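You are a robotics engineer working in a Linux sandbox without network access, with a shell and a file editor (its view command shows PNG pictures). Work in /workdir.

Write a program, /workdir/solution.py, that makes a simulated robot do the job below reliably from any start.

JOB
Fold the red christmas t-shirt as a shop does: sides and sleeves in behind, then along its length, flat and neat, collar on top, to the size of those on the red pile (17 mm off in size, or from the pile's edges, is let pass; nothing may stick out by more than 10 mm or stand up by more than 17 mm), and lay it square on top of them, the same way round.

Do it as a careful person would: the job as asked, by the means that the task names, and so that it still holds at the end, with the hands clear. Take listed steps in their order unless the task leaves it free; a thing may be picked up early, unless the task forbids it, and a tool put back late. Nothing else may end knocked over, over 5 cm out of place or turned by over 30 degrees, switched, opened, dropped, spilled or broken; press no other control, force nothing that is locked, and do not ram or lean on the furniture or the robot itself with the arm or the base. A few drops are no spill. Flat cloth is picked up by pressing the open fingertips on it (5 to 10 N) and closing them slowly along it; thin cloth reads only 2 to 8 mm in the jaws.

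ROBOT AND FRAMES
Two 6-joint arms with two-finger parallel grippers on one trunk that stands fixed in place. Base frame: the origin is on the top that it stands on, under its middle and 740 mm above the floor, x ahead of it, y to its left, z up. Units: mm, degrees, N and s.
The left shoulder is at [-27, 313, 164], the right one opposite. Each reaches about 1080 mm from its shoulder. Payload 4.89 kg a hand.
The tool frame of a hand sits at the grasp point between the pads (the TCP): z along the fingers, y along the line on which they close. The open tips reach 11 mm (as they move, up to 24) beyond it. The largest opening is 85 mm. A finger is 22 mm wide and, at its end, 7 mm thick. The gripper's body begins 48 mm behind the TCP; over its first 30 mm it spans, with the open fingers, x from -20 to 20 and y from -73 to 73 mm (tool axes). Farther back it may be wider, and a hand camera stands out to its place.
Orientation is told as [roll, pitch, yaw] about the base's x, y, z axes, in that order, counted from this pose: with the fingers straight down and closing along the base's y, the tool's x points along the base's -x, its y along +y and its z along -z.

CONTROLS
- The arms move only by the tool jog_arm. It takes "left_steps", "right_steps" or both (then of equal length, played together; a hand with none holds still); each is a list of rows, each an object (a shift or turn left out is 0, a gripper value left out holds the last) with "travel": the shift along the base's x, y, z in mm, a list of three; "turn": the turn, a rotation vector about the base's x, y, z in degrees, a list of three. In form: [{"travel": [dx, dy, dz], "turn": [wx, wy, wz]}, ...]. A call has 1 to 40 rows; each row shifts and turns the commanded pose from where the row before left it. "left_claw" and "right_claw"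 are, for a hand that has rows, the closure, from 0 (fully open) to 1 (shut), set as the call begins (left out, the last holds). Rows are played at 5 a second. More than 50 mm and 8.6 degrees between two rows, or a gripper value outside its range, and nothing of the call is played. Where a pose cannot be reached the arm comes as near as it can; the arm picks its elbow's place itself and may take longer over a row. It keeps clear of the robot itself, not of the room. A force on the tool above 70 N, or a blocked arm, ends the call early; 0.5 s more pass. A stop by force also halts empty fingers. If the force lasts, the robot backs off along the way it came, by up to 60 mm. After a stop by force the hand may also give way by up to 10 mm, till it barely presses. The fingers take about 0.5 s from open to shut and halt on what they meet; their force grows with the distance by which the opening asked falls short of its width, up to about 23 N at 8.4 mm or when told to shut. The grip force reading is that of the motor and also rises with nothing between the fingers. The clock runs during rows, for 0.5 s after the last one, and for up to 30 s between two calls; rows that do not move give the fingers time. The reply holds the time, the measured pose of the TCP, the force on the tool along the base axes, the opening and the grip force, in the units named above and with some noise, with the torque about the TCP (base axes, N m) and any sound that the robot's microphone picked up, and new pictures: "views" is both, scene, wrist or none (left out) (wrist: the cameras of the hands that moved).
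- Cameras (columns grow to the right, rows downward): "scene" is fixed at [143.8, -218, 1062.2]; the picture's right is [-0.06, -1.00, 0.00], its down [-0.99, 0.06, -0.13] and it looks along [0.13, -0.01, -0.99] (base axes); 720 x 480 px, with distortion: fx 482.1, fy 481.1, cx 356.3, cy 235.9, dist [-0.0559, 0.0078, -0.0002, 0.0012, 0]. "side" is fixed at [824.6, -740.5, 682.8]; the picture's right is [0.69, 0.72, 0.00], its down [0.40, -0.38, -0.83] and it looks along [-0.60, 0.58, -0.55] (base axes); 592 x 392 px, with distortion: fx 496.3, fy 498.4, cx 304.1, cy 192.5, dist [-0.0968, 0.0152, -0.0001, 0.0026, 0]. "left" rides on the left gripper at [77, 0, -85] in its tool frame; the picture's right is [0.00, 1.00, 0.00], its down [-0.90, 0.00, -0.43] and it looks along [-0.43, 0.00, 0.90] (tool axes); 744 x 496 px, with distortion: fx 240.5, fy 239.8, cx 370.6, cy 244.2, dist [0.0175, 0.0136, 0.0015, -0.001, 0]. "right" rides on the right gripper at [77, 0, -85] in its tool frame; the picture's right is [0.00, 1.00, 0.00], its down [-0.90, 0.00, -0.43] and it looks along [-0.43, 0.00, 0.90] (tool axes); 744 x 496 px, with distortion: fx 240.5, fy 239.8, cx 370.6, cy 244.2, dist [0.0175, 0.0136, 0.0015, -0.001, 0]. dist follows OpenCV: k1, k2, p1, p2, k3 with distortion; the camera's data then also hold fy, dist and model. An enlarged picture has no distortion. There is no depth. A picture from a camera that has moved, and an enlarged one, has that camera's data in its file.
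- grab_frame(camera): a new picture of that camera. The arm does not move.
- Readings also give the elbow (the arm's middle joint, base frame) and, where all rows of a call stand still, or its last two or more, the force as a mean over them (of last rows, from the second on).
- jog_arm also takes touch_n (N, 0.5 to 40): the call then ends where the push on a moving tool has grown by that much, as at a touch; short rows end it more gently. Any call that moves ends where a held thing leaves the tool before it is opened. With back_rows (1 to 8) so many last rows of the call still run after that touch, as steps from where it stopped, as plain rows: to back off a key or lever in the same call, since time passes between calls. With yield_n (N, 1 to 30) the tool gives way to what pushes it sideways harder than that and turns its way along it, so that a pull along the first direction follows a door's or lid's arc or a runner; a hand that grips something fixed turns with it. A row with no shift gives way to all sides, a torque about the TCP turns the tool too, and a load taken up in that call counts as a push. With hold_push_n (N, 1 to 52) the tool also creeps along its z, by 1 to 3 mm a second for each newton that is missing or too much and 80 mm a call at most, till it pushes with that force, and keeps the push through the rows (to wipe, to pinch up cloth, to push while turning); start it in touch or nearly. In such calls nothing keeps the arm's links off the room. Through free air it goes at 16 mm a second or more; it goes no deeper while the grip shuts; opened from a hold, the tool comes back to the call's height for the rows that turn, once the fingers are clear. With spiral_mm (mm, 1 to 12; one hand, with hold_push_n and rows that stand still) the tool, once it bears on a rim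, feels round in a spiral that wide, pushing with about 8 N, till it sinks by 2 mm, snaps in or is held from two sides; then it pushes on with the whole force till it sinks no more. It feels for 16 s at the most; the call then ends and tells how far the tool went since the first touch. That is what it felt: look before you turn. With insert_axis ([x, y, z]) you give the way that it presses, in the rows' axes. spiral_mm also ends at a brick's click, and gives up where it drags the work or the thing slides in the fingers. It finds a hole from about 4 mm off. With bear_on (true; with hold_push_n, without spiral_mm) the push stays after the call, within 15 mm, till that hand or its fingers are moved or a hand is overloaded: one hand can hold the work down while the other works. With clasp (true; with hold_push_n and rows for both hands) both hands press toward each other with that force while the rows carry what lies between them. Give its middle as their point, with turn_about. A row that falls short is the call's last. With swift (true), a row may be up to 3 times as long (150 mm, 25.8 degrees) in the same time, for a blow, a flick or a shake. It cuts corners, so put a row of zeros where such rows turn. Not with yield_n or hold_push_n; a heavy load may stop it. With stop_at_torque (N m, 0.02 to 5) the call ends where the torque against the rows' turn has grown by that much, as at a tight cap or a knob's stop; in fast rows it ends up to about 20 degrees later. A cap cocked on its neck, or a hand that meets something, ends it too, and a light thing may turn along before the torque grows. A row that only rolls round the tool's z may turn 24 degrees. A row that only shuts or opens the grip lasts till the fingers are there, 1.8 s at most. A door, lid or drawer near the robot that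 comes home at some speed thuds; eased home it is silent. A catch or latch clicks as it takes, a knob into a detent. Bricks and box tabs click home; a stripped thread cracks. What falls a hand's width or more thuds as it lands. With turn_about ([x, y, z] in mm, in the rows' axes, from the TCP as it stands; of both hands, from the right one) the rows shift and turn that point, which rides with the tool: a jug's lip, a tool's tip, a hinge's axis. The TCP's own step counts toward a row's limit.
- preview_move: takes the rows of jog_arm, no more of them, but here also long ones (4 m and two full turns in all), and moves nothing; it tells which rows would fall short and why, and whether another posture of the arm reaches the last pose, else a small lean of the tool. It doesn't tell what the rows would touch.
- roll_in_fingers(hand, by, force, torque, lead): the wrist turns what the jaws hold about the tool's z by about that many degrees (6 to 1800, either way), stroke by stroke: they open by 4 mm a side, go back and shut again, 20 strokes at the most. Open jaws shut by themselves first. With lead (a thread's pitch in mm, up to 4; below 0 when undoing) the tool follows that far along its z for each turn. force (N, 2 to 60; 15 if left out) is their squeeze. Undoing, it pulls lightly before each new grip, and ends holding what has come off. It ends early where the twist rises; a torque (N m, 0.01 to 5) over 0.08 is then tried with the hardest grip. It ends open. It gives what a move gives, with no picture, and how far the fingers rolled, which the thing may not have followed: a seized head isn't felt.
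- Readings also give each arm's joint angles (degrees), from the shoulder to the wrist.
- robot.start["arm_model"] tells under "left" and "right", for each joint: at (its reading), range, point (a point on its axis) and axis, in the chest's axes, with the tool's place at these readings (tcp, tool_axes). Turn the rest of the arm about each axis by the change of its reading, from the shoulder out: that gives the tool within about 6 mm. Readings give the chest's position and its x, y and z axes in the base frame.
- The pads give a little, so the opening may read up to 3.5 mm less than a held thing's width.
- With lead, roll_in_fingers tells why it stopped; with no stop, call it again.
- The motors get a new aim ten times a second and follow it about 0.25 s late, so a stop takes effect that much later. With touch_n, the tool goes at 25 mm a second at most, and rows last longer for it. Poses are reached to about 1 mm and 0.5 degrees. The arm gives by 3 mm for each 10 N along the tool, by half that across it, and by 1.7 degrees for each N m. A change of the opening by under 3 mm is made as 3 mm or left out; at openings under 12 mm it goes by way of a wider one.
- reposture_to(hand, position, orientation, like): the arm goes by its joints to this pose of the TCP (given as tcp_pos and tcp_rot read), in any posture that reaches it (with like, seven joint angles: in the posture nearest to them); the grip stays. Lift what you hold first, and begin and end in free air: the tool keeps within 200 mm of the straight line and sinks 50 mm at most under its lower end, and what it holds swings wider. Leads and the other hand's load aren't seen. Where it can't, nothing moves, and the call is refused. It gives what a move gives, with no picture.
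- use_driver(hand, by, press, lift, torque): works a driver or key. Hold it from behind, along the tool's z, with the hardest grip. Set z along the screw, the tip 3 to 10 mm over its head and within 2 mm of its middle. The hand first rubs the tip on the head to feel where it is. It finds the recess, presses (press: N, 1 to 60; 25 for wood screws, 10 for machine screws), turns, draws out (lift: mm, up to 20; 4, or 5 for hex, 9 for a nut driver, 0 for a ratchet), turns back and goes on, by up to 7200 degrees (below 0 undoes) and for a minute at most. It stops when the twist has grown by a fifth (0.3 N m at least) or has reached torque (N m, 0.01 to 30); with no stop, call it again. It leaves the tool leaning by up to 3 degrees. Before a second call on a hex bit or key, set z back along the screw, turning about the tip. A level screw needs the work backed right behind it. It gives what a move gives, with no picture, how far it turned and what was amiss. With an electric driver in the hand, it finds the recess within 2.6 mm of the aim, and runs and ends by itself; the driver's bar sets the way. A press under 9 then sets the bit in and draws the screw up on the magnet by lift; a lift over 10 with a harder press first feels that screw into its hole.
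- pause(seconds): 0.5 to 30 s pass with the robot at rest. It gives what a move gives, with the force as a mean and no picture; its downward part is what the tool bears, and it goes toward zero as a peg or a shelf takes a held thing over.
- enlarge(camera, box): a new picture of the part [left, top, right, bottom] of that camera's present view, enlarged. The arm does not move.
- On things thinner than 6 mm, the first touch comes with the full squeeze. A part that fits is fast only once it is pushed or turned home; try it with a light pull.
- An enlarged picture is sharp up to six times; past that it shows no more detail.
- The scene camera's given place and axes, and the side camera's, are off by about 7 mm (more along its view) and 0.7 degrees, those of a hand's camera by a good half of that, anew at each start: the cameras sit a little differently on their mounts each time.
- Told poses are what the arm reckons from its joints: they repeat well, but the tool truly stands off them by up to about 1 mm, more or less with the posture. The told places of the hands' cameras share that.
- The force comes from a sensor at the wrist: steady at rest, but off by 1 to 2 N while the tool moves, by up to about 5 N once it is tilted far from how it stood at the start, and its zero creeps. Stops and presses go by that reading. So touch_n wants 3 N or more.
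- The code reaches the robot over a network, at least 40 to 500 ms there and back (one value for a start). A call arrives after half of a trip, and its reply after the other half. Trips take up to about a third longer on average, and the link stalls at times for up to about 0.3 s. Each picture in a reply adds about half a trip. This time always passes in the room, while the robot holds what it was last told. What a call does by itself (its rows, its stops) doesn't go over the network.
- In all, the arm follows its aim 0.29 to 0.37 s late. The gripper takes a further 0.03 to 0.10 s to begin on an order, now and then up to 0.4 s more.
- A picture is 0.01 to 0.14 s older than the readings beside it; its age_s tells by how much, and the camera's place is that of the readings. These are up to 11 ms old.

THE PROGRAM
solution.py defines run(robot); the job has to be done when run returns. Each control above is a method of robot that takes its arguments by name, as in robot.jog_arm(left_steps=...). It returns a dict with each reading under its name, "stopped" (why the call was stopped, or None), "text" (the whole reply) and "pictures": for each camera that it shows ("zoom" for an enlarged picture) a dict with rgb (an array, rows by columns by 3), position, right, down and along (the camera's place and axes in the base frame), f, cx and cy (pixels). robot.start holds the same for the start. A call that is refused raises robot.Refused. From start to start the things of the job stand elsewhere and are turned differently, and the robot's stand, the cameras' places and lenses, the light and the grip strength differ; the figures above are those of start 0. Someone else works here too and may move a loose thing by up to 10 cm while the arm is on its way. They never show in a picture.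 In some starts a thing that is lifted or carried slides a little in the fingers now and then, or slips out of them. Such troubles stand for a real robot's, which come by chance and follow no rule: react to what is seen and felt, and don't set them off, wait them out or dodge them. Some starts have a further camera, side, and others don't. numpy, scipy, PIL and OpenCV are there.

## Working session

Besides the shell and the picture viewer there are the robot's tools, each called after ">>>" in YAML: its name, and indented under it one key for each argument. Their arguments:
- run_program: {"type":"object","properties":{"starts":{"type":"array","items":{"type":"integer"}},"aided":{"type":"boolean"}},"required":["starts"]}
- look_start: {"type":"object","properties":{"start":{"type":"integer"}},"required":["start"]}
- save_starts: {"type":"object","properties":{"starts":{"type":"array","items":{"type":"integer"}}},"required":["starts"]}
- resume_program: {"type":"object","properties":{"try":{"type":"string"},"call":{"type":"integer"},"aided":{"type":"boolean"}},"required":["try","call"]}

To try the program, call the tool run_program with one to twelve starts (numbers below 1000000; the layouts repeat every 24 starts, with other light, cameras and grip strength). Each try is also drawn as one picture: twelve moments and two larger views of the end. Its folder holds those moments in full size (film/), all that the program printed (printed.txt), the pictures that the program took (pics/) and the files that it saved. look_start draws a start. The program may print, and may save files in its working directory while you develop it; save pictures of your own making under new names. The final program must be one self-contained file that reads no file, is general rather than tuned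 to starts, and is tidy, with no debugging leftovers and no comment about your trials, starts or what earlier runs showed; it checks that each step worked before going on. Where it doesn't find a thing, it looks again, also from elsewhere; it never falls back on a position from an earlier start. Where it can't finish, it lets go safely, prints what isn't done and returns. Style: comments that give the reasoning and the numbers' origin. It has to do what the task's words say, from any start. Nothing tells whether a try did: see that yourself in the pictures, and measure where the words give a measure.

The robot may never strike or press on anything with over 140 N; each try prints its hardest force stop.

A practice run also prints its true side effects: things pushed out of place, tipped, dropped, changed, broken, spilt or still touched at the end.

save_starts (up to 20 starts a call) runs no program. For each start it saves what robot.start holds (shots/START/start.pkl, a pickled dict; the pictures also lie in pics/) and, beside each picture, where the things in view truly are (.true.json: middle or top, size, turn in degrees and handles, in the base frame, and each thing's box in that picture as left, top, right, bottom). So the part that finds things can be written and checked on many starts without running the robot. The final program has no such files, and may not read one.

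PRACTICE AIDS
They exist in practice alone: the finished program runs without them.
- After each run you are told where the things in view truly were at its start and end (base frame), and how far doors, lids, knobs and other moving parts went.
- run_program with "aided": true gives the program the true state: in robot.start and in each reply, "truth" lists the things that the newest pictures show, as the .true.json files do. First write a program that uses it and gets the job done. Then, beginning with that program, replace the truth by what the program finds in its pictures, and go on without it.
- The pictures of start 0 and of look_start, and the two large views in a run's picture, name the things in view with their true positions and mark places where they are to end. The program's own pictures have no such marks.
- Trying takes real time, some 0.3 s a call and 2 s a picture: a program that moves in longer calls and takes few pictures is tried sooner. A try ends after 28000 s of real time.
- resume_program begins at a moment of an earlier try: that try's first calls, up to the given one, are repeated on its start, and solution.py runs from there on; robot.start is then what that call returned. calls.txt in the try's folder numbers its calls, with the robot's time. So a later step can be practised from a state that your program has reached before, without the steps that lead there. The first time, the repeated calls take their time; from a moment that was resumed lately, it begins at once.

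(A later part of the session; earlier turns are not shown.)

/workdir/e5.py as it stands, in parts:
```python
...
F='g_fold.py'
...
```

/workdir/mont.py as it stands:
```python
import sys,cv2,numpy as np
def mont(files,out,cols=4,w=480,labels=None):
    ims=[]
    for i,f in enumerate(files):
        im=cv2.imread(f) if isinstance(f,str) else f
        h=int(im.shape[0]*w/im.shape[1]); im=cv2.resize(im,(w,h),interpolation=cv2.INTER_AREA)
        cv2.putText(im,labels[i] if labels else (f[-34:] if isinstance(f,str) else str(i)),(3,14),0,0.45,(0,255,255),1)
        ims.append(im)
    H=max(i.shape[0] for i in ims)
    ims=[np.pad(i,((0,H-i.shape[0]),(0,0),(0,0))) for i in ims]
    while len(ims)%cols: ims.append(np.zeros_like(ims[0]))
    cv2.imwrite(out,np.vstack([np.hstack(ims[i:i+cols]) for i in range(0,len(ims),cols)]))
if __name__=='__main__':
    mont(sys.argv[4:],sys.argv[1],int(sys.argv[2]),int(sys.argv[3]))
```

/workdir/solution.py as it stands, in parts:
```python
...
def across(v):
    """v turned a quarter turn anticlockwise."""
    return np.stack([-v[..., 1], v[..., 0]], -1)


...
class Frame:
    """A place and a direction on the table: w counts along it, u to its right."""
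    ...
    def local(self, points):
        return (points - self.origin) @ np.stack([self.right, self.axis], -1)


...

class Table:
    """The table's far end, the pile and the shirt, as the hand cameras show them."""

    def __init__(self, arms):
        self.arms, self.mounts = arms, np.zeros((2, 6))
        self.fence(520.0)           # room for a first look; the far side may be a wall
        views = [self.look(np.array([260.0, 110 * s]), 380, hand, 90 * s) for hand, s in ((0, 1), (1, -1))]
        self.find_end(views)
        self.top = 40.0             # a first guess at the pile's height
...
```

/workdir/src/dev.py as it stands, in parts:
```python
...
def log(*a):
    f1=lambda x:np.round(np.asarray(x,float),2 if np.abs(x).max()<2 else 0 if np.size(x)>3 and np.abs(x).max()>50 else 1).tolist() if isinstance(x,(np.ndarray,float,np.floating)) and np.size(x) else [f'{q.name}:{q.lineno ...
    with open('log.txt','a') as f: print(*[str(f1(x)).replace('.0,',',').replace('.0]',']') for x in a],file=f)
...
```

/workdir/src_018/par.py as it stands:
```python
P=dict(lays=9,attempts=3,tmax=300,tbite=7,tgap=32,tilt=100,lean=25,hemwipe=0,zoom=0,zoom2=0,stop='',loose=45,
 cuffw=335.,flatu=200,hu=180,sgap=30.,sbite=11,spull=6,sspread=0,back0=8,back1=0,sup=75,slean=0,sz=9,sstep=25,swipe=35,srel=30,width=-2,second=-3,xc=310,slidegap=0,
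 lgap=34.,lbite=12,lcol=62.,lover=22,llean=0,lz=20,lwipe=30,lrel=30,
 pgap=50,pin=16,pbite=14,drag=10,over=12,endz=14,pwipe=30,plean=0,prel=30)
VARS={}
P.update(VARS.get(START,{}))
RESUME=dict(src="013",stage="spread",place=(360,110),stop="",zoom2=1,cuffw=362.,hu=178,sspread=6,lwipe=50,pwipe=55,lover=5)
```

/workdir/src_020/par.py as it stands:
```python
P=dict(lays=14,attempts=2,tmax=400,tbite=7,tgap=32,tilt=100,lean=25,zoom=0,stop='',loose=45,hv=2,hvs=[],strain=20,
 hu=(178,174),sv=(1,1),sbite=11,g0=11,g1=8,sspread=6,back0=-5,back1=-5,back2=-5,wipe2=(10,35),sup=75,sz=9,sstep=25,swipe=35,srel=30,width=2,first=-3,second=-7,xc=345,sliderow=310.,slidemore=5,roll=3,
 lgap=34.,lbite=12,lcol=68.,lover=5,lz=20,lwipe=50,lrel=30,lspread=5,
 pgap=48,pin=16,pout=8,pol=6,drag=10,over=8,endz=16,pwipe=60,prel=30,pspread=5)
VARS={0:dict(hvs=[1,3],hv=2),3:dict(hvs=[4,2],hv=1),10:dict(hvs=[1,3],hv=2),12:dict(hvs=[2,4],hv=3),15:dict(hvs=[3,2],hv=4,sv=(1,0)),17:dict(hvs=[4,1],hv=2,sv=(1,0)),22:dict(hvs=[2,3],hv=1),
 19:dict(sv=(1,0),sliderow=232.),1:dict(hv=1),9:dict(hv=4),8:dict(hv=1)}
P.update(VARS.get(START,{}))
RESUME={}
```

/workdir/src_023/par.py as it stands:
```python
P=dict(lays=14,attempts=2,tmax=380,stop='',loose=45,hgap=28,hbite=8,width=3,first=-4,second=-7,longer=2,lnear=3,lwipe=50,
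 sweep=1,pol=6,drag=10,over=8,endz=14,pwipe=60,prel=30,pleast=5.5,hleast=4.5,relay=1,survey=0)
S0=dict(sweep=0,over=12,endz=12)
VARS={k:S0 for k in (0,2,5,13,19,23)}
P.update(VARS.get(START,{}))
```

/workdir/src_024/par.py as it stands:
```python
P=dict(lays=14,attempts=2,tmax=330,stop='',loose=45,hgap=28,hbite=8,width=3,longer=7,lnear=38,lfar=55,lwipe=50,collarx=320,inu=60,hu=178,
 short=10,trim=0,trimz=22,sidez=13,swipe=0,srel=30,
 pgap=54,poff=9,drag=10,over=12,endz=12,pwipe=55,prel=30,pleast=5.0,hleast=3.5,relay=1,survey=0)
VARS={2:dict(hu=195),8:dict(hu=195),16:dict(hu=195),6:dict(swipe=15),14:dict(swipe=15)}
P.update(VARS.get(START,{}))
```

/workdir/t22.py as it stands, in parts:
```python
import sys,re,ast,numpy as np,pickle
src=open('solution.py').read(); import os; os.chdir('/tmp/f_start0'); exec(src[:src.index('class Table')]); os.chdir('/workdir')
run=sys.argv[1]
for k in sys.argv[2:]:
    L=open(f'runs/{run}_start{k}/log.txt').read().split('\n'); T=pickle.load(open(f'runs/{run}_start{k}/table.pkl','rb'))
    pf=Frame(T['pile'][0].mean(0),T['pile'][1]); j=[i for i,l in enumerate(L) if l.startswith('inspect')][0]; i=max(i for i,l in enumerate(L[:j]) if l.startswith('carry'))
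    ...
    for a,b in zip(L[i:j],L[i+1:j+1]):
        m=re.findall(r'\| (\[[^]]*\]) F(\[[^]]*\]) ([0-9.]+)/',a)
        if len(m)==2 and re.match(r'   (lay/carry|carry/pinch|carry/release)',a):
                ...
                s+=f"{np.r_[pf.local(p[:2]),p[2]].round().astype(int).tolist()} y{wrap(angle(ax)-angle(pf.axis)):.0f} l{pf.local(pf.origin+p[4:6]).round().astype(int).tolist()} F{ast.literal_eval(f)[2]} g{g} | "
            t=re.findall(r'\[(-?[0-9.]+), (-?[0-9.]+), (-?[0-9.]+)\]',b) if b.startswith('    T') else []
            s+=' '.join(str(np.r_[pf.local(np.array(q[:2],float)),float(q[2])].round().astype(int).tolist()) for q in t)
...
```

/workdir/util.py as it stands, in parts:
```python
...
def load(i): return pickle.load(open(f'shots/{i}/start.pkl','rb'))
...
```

View /workdir/v/m.png

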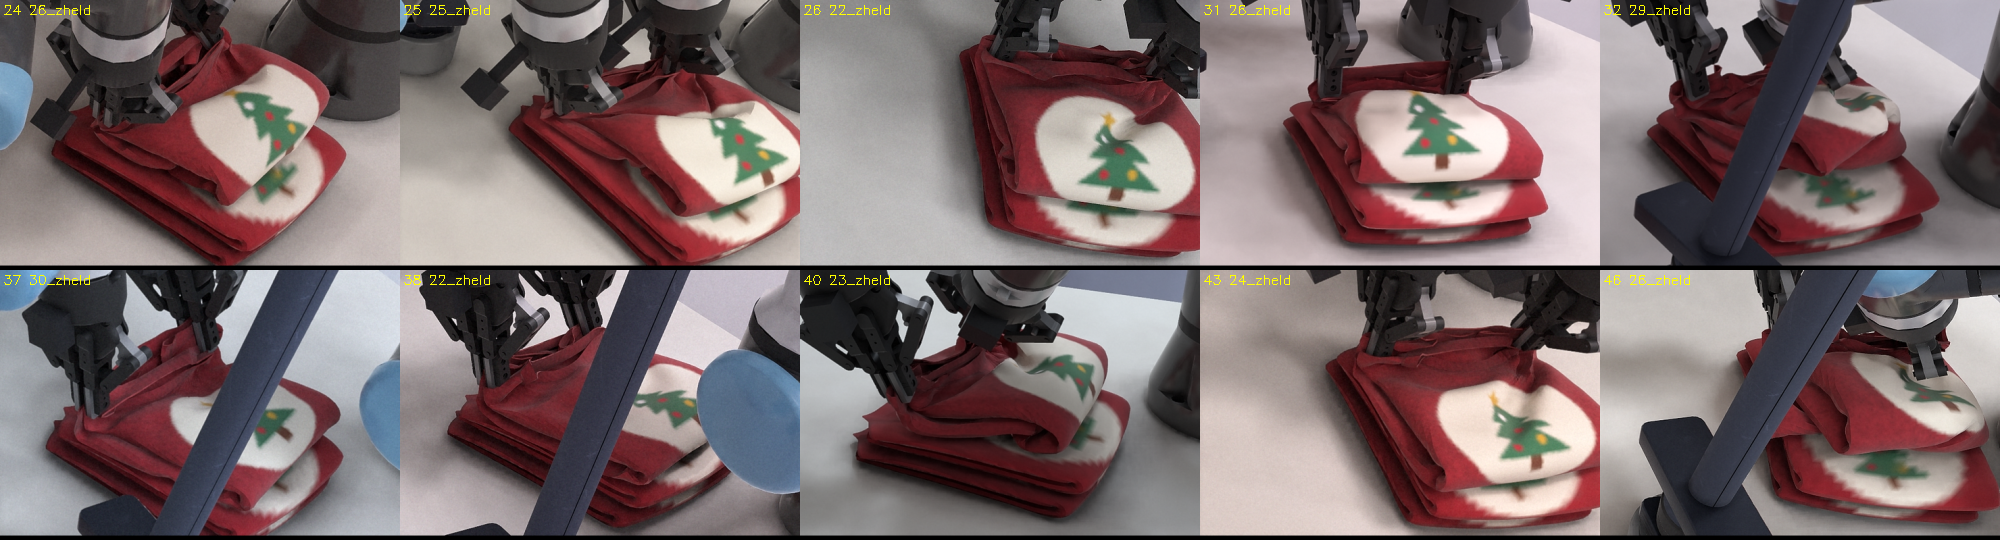

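View /workdir/v/n.png

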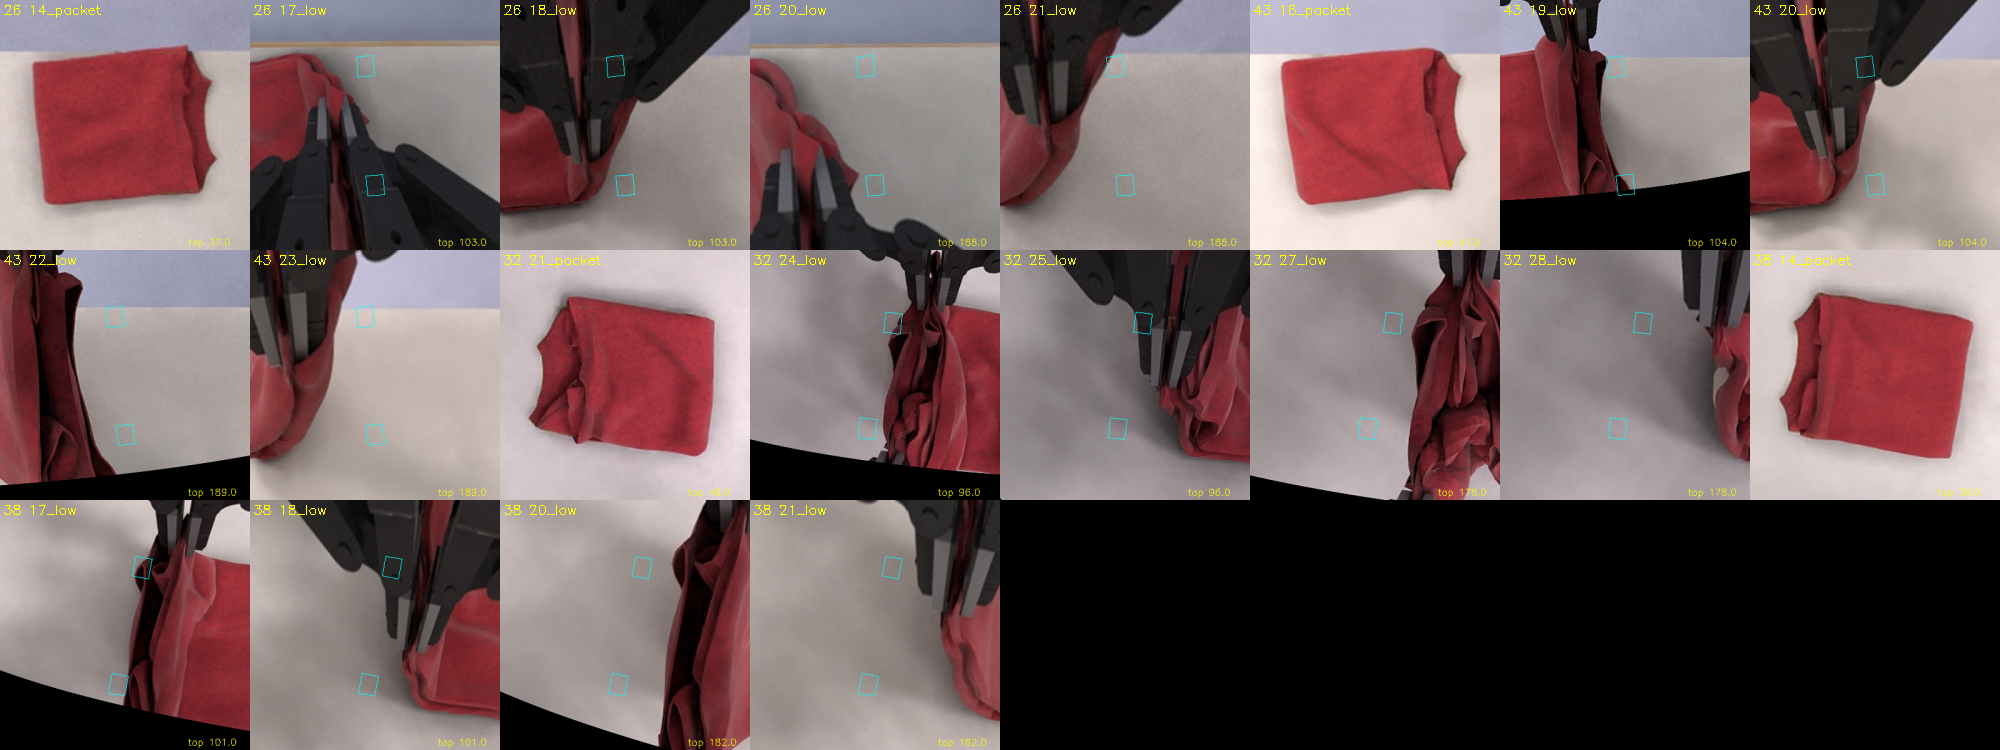

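```bash
cd /workdir; cat > t23.py <<'E'
import sys,glob,pickle,cv2,numpy as np
from mont import mont
ims=[];L=[]
for k in sys.argv[2:]:
    f=sorted(glob.glob(f'runs/{sys.argv[1]}_start{k}/w*_lift.pkl'))[0]; ps,poses=pickle.load(open(f,'rb'))
    g=[l for l in open(f'runs/{sys.argv[1]}_start{k}/log.txt') if l.startswith('behind')][0].split('] [')[1].strip(']\n').split(', ')
    for h,p in enumerate(ps):
        im=p['rgb'][:,:,::-1][100:400,222:522]; ims.append(np.clip(255*(im/255.)**.7,0,255).astype(np.uint8)); L.append(f'{k}{"LR"[h]} {g[h]}')
mont(ims,'v/m.png',8,250,L)
E
python3 t23.py 027 24 25 26 29 31 32 37 38 40 43 46; for k in 24 25 26 29 31 32 37 38 40 43 46; do echo "$k hem: $(grep -E '^   fold_length/pinch' runs/027_start$k/log.txt | head -1 | grep -oE ' [0-9.]+/' | tr -d '/\n') | $(grep -B2 -E '^   carry/pinch' runs/027_start$k/log.txt | grep -E '^   (pinch/press|carry/pinch)' | sed -E 's/^   [a-z]+\/([a-z]+) [0-9.]+//; s/\| \[-?[0-9]+,-?[0-9]+,(-?[0-9]+),[^]]*\] F\[-?[0-9]+,-?[0-9]+,(-?[0-9]+)\] ([0-9.]+)\/[0-9]+/z\1 F\2 g\3/g' | tr '\n' ';')"; done
```

```text
24 hem:  2.8 2.5 |  z0 F8 g59.1 z0 F7 g58.8; z3 F10 g6.4 z4 F10 g4.5; z-2 F9 g67.2 z-1 F5 g66.4; z3 F11 g8.1 z3 F9 g4.8;
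25 hem:  2.2 3.0 |  z1 F6 g58.5 z0 F7 g58.8; z5 F7 g7.8 z3 F11 g6.7;
26 hem:  2.4 2.4 |  z0 F8 g59.2 z0 F6 g58.4; z3 F9 g7.2 z3 F12 g6.0;
29 hem:  3.1 3.9 |  z4 F5 g58.5 z2 F6 g58.5; z5 F7 g3.1 z5 F6 g3.1; z2 F6 g66.8 z0 F6 g66.8; z5 F7 g5.7 z4 F9 g6.8;
31 hem:  2.8 2.4 |  z0 F8 g59.2 z0 F8 g58.4; z3 F9 g6.4 z3 F10 g4.4; z-1 F8 g67.2 z-1 F9 g66.8; z3 F11 g6.8 z3 F12 g5.2;
32 hem:  2.4 2.9 |  z1 F5 g58.3 z-3 F9 g58.8; z5 F8 g6.5 z0 F10 g4.8;
37 hem:  3.3 2.4 |  z1 F7 g58.8 z0 F5 g58.5; z5 F6 g2.1 z4 F7 g4.5; z-3 F8 g67.5 z-4 F8 g67.5; z2 F17 g6.3 z0 F13 g8.7;
38 hem:  3.2 3.2 |  z1 F6 g58.9 z1 F6 g58.9; z5 F9 g4.9 z5 F8 g5.9;
40 hem:  3.1 2.5 |  z0 F9 g58.9 z1 F6 g58.3; z1 F13 g3.7 z4 F10 g5.9; z-1 F6 g66.7 z-4 F9 g67.3; z4 F8 g5.9 z1 F13 g8.1;
43 hem:  2.7 2.3 |  z0 F6 g58.5 z0 F10 g59.3; z4 F6 g6.5 z3 F13 g6.8;
46 hem:  3.6 5.9 |  z0 F6 g58.9 z-3 F7 g59.2; z4 F8 g6.5 z0 F9 g4.3; z-3 F9 g67.1 z-3 F7 g67.7; z1 F16 g7.6 z0 F11 g6.8;
```

View /workdir/v/m.png

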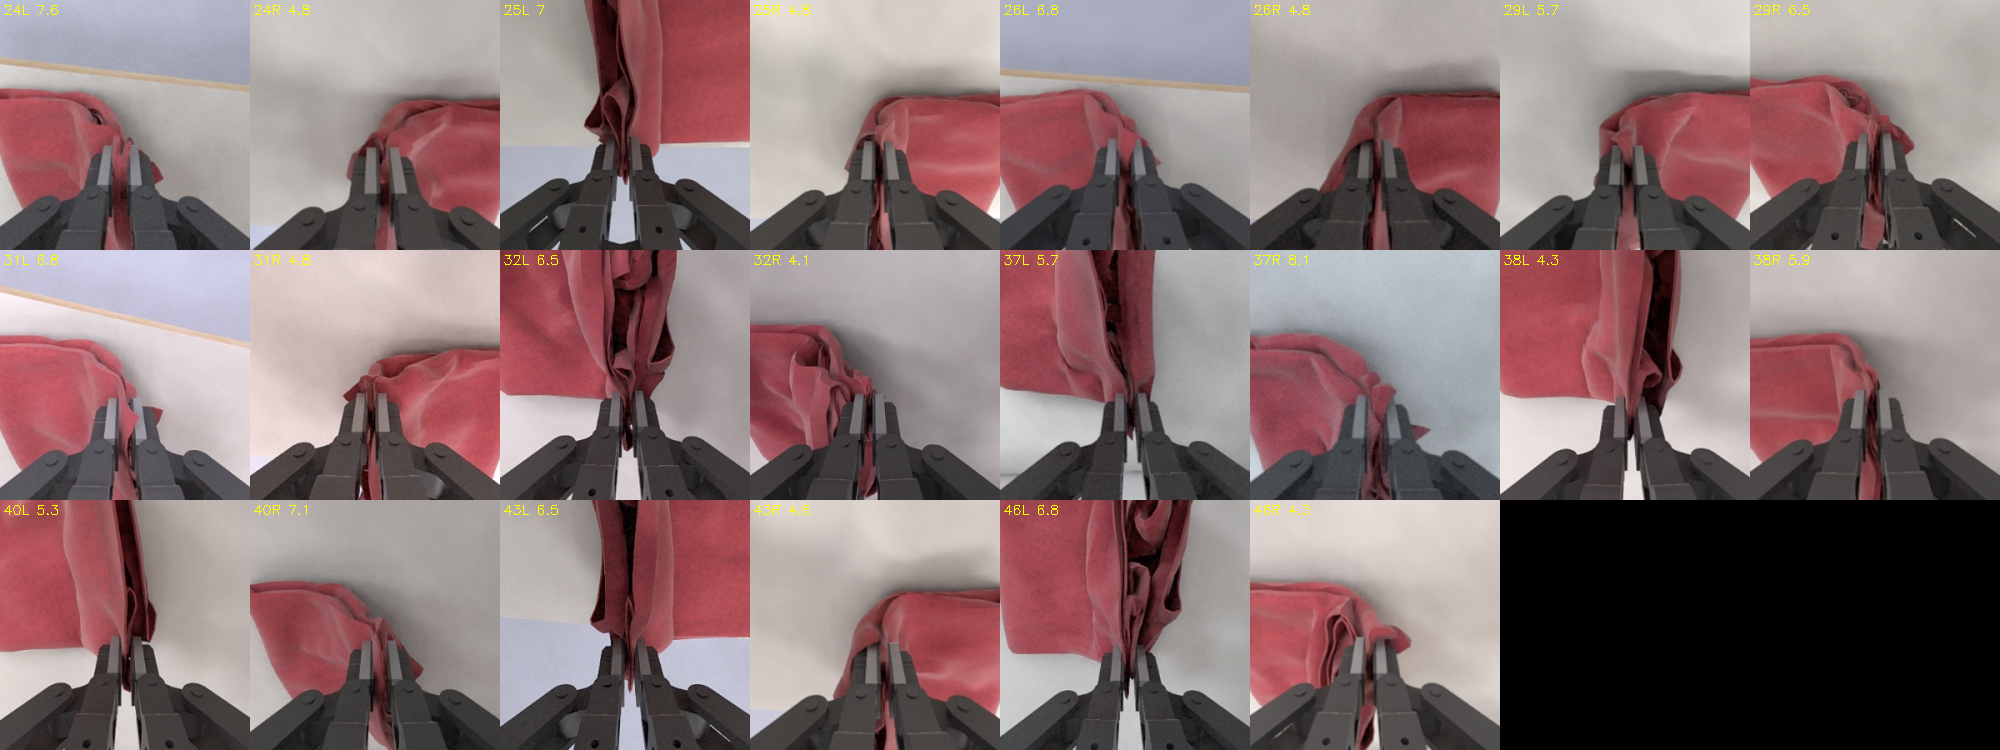

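```bash
cd /workdir; cat > t24.py <<'E'
import sys,re,ast,numpy as np,pickle
src=open('solution.py').read(); import os; os.chdir('/tmp/f_start0'); exec(src[:src.index('class Table')]); os.chdir('/workdir')
run=sys.argv[1]
def parse(a,b):
    m=re.findall(r'\| (\[[^]]*\]) F(\[[^]]*\]) ([0-9.]+)/',a); t=re.findall(r'\[(-?[0-9.]+), (-?[0-9.]+), (-?[0-9.]+)\]',b)
    return np.array([ast.literal_eval(x[0]) for x in m],float),[x[2] for x in m],np.array(t,float)
for k in sys.argv[2:]:
    L=open(f'runs/{run}_start{k}/log.txt').read().split('\n')
    i=[i for i,l in enumerate(L) if l.startswith('   carry/pinch')][0]; j=max(j for j in range(i) if L[j].startswith('   pinch/press'))
    p,g,t0=parse(L[j],L[j+1]); _,g,t1=parse(L[i],L[i+1]); ax=across(p[0,:2]-p[1,:2]); ax*=np.sign(ax[1]*p[0,1]); f=Frame(p[:,:2].mean(0),ax)
    loc=lambda t:np.c_[f.local(t[:,:2]),t[:,2]].round().astype(int)
    a,b=loc(t0),loc(t1); pk=[l for l in L[:i] if l.startswith('packet')][-1]
    print(k,g,'hands u',f.local(p[:,:2])[:,0].round(),'| hem',a[0],'>',b[0],a[1],'>',b[1],'| neck',a[4],'>',b[4],'| slv',a[2,1],b[2,1],a[3,1],b[3,1],pk[7:21])
E
python3 t24.py 027 24 25 26 29 31 32 37 38 40 43 46
```

```text
24 ['6.4', '4.5'] hands u [-71.  71.] | hem [17  5  4] > [22 24 19] [-41   0   6] > [-49   9  18] | neck [ 5 24  2] > [ 5 18  9] | slv -54 -37 -66 -49 [183.6, 230.1]
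25 ['7.8', '6.7'] hands u [-68.  68.] | hem [36  3 14] > [42 13 25] [-24   3  19] > [-28  17  27] | neck [ 7 23  2] > [ 7 16 18] | slv -39 -19 -40 -21 [178.5, 224.9]
26 ['7.2', '6.0'] hands u [-71.  71.] | hem [28  4 18] > [35 16 25] [-45   2  19] > [-52  10  24] | neck [ 2 28  2] > [-7 25 19] | slv -33 -18 -54 -36 [189.1, 227.5]
29 ['3.1', '3.1'] hands u [ 66. -66.] | hem [ 34 -14  18] > [35  6 18] [-47 -10  17] > [-49   1  18] | neck [-9 22  2] > [-11  25  11] | slv -45 -25 -45 -25 [189.4, 230.7]
31 ['6.4', '4.4'] hands u [-59.  59.] | hem [  7 -18  15] > [ 7  4 18] [-20 -10  11] > [-21   4  14] | neck [14 20  2] > [13 23  4] | slv -47 -28 -43 -21 [169.4, 230.5]
32 ['6.5', '4.8'] hands u [ 65. -65.] | hem [34 -8 17] > [40  3 28] [-37 -24  14] > [-39  -7  17] | neck [-28  20   2] > [-20  18   9] | slv -76 -54 -31 -14 [186.3, 229.9]
37 ['2.1', '4.5'] hands u [ 70. -70.] | hem [ 28 -19  15] > [28 -1 14] [-45 -10  20] > [-42   6  21] | neck [14 21  2] > [11 20 21] | slv -48 -30 -74 -57 [191, 230.9] [
38 ['4.9', '5.9'] hands u [ 72. -72.] | hem [38  4  8] > [52 13 18] [-29   1   4] > [-33  17  15] | neck [-4 20  2] > [-8 22 14] | slv -40 -21 -66 -46 [187.1, 227.4]
40 ['3.7', '5.9'] hands u [ 70. -70.] | hem [ 41 -14  13] > [41  1 18] [-35 -14  12] > [-36   3  16] | neck [ 6 20  2] > [ 9 13 14] | slv -46 -23 -48 -28 [188.3, 231.9]
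43 ['6.5', '6.8'] hands u [-71.  71.] | hem [19  3  6] > [24 17 23] [-40  -6  19] > [-45   7  25] | neck [ 0 26  2] > [-6 18 22] | slv -52 -33 -35 -15 [187.6, 227.4]
46 ['6.5', '4.3'] hands u [ 67. -67.] | hem [ 28 -13  10] > [29  3 20] [-30 -23  17] > [-32  -1  20] | neck [-32  22   2] > [-31  15  11] | slv -70 -48 -32 -15 [178.8, 236.6]
```

```bash
cd /workdir; ls; wc -l src/*.py; cat src/par.py; cat src/g_stack.py
```

```text
arm.py
build.sh
coll.py
dbg.py
dry.sh
ds.py
e1.py
e10.py
e11.py
e12.py
e13.py
e2.py
e3.py
e4.py
e5.py
e6.py
e7.py
e8.py
e9.py
ed.py
fake.py
fit.pkl
fit0.py
fit1.py
fit2.py
last.sh
lg.py
lib0.py
lib1.py
lib2.py
mont.py
pics
rep.sh
runs
sheet.py
shots
solution.py
solution_024.py
src
src_018
src_020
src_023
src_024
start0
t1.py
t10.py
t11.py
t12.py
t13.py
t14.py
t15.py
t16.py
t17.py
t18.py
t19.py
t2.py
t20.py
t21.py
t22.py
t23.py
t24.py
t3.py
t4.py
t5.py
t6.py
t7.py
t8.py
t9.py
tr.sh
util.py
v
    54 src/a_head.py
   205 src/b_arm.py
   277 src/c_move.py
   319 src/d_see.py
    56 src/dev.py
   170 src/e_table.py
   289 src/f_spread.py
   285 src/g_fold.py
   154 src/g_stack.py
    40 src/h_job.py
     4 src/par.py
     7 src/z_dev.py
  1860 total
P=dict(lays=25,attempts=2,tmax=470,stop='',loose=12,hgap=28,hbite=8,width=-1,longer=16,lnear=41,lfar=57,lwipe=50,collarx=320,inu=40,hu=188,most=90,
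 short=16,
 pgap=58,poff=9,drag=8,over=2,endz=34,prise=6,pwipe=55,prel=30,pleast=4.5,hleast=3.3,nudge=1,nforce=3.5)
if START%2: P.update(endz=26,prise=14,over=4)
# ---------------------------------------------------------------------------
# Stacking
# ---------------------------------------------------------------------------

SHRINK = 16.0                   # a packet that has hung lies this much shorter than when it was folded


class Stacker:
    """Lays the folded packet on the pile. It lies face down, its hem's half on
    top; `model` is the outline of the strip that it was folded from."""

    def __init__(self, table, frame, model):
        self.table, self.arms, self.frame, self.model = table, table.arms, frame, model
        self.sight = self.size = self.sides = None

    def measure(self):
        """Find the packet's frame, its size, and the sides of its collar's half."""
        table, model = self.table, self.model
        self.sight = sight = table.shirt(self.frame(0, 115), 250, 14.0, "packet")
        box = Box(sight.outline, self.frame.axis)
        self.frame, self.size = Frame(box(0, -box.size[1] / 2), box.axis), box.size
        over = box.size - table.pile.size - (0, SHRINK)
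        # The hem's half may lie a little askew and hide the sides of the other.
        top = model[:, 1].max()
        found, share = sight.find(model, model[:, 1] > top - 45, Frame(self.frame(0, box.size[1] - top), box.axis))
        u = self.frame.local(found(*model[np.abs(model[:, 1] - top + 55) < 12].T))[:, 0]
        self.sides = np.array([-edge(sight, self.frame, -1, [box.size[1] - 55])[0], edge(sight, self.frame, 1, [box.size[1] - 55])[0]])
        log("packet", box.size, self.sides, share, np.array([u.min(), u.max()]), *(edge(sight, self.frame, s, np.arange(10, 200, 32)) for s in (-1, 1)))  # DEV
        snap("packet", sight.view, 14.0, box.origin, 160, [], [(p, (0, 255, 0)) for p in found(*model[model[:, 1] > top - 75].T)])  # DEV
        side_zoom(self.arms, "packet", self.frame(0, 115), 150)  # DEV
        if not (-16 - P["loose"] < over[0] < 26 + P["loose"] and abs(over[1]) < 20 + P["loose"]):
            raise Trouble("the packet is not of the pile's size")
        if share > 0.5:
            self.sides = np.array([max(self.sides[0], u.min()), min(self.sides[1], u.max())])

    def lay(self, deeper):
        """Turn the packet over on to the pile, from where both its corners are in easy reach."""
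        table, far = self.table, np.sign(self.frame.right[0])
        self.measure()
        beyond = self.frame(self.sides - (-20, 20), self.size[1])[:, 0].max() - min(table.reach + 4, table.wall - 110)
        if beyond > 0:
            goal = Frame(self.frame(-far * (beyond + 10), 0), self.frame.axis)
            self.frame = slide(self.arms, self.frame, goal, -40 * far, np.array([45.0, 175.0]))
            self.measure()
        self.carry(deeper)

    def way(self, inset, deeper):
        """The hands' way from the packet to the pile, and their opening."""
        table, pile, frame = self.table, self.table.pile, self.frame
        columns, gap = self.sides + (inset, -inset), P["pgap"] + 2 * deeper
        # One finger stands just off the packet's end, the other well inside both its halves.
        held = ends(self.sight, frame, columns)[1] + P["poff"] - gap
        goal = Frame(pile(0, -(self.size[1] - SHRINK) / 2), pile.axis)
        turn, yaw = wrap(angle(-pile.axis) - angle(frame.axis)), closing(frame.axis)
        high = table.top + held + 50
        way = [both(frame(columns, held + gap / 2), 0, yaw, give=PINCHING)]
        way += [both(frame(columns, w), z, yaw, give=give) for w, z, give in (
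            (held + gap / 2 - 50, 75, HOLDING), (held - 65, 160, ALOFT), (60 + 0 * held, high, ALOFT))]
        way += [both(spanning((frame(0, 60) + goal(0, -10)) / 2, angle(frame.right) + turn / 2, np.ptp(columns)),
                     high, yaw + turn / 2, give=ALOFT)]
        # The fold touches down a little early, so that the packet is drawn smooth.
        way += [both(goal(-1.03 * columns, along * held + w), table.top + up * held + z, yaw + turn, give=ALOFT if up else HOLDING)
                for along, w, up, z in ((0, -P["drag"], 1, 45), (0, -P["drag"], 1, -5), (0.25, 0, 0.8, 0),
                                        (0.7, 0, 0.42, 5), (1, P["over"], 0, P["endz"]))]
        return way, gap

    def plan(self, deeper):
        """A way that the robot's own check passes. Beside an arm's base there
        is little room, and the hands may have to hold nearer together."""
        arms = self.arms
        for inset, margin in ((19, 14), (19, 26), (30, 14), (30, 26), (30, 40)):
            way, gap = self.way(inset, deeper)
            choices = [c for behind in (False, True) for c in arms.choices(way, gap, None, True, margin, behind)]
            for choice in sorted(choices, key=lambda c: c.cost)[:3]:
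                with contextlib.suppress(Trouble):
                    if arms.in_reach([*arms.approach(choice), *choice.way[1:, :, :6]]):
                        log("carry", inset, margin, choice.cost, choice.way[0, :, :6], choice.way[6, :, :6], choice.way[9, :, :6])  # DEV
                        return choice
        raise Trouble("there is no free way to the pile")

    def left_behind(self, grasps):
        """For each hand, the share of the table round its grasp that both cameras still show red."""
        views = [self.table.view(hand) for hand in (0, 1)]
        wrists(self.arms, "lift", views)  # DEV
        shares = []
        for grasp in grasps:
            u, w = (g.ravel() for g in np.meshgrid(np.arange(-12, 13, 4.0), np.arange(-16, 5, 4.0)))
            places = Frame(grasp, self.frame.axis)(u, w)
            column, row = cells(places).T
            shares.append(np.all([view.red(4.0)[row, column] | ~view.shows(places, 4.0) for view in views], 0).mean())
        for view in views: snap("low", view, 4.0, grasps.mean(0), 150, [Frame(g, self.frame.axis)(np.array([-12, 12, 12, -12]), np.array([-16, -16, 4, 4])) for g in grasps])  # DEV
        log("behind", np.array(shares), [self.arms.reading(h, "finger_gap").item() for h in (0, 1)])  # DEV
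        return np.array(shares)

    def carry(self, deeper):
        """Take the packet by its corners at the collar, through all its layers,
        so that it hangs closed; then lay it face up on the pile, fold first."""
        arms, axis, choice = self.arms, self.frame.axis, self.plan(deeper)
        way = choice.way[:, :, :6].copy()
        # Both halves together read 5 mm or more, and 4 as they hang; one half may read as little as 2.
        arms.pinch(choice, axis, 3, P["pleast"])
        arms.play(way[1:2], step=25, rest=2)
        missed = self.left_behind(way[0, :, :2]) > 0.6
        if missed.any() and not deeper:
            # The hem alone was caught: it is laid back shorter, to bare the shoulder.
            arms.move({h: [at(way[0, h, :2] - (choice.gap / 2 + 12 * missed[h]) * axis, 20, way[0, h, 3], way[0, h, 4:])] for h in (0, 1)}, step=25)
            arms.release(60 * axis)
            raise Missed("the fingers caught only one half of the packet")
        arms.play(way[2:3], step=35, rest=2); self.left_behind(way[0, :, :2])  # DEV
        arms.play(way[2:4], step=35, rest=2)
        arms.check_hold(P["hleast"])
        arms.play(way[4:6], step=35, rest=2)
        arms.check_hold(P["hleast"])
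        way[-1, :, 2] += [lowest(pose, 0) for pose in way[-1]]
        arms.play(way[6:], step=25)
        side_zoom(arms, "held", (*self.table.pile.origin, 50), 150)  # DEV
        # Even a newton on the packet would drag it along, so this stroke stays above it.
        arms.release(P["pwipe"] * self.table.pile.axis, P["prel"], rise=P["prise"])


class Inspection:
    """How the shirt lies on the pile, as seen from straight above."""

    def __init__(self, table):
        pile, z = table.pile, table.top + 14
        view = table.look(pile.origin + (10, 0), 300)
        loops = outlines(view.red(z), 3000)
        if not loops:
            raise Trouble("the pile is not to be seen")
        self.outline = max(loops, key=lambda loop: depth_in(loop, pile.origin))
        local = pile.local(self.outline)
        self.box, self.excess = Box(self.outline, pile.axis), np.r_[-local.min(0), local.max(0)] - np.tile(pile.size / 2, 2)
        self.trees = [pile.local(tree) - pile.local(table.tree) for tree in view.trees(table.top + 22)]
        log("inspect", self.excess, np.array(self.trees), self.box.size, pile.local(self.box.origin), float(wrap(angle(self.box.axis) - angle(pile.axis))))  # DEV
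        snap("final", view, z, pile.origin, 160, [pile.corners(4)])  # DEV
        log_truth(table)  # DEV
        side_zoom(table.arms, "final", (*table.pile.origin, 50), 150)  # DEV
        save_final(table, view)  # DEV

    def face_up(self):
        return any(length(tree) < 45 for tree in self.trees)

    def good(self):
        return self.face_up() and self.excess.max() < 13


def nudge(table, shift):
    """Slide the shirt on the pile under a light press of the open fingers."""
    arms, pile = table.arms, table.pile
    start = pile.origin - shift + 35 * unit(shift)
    log("nudge", pile.local(pile.origin + shift))  # DEV
    choice = arms.choose([[at(place, table.top, closing(across(shift)), give=(0, 0, 0, 40, 15, 2))]
                          for place in (start, start + shift)], 70)
    drag(arms, choice, 22, P["nforce"])
```

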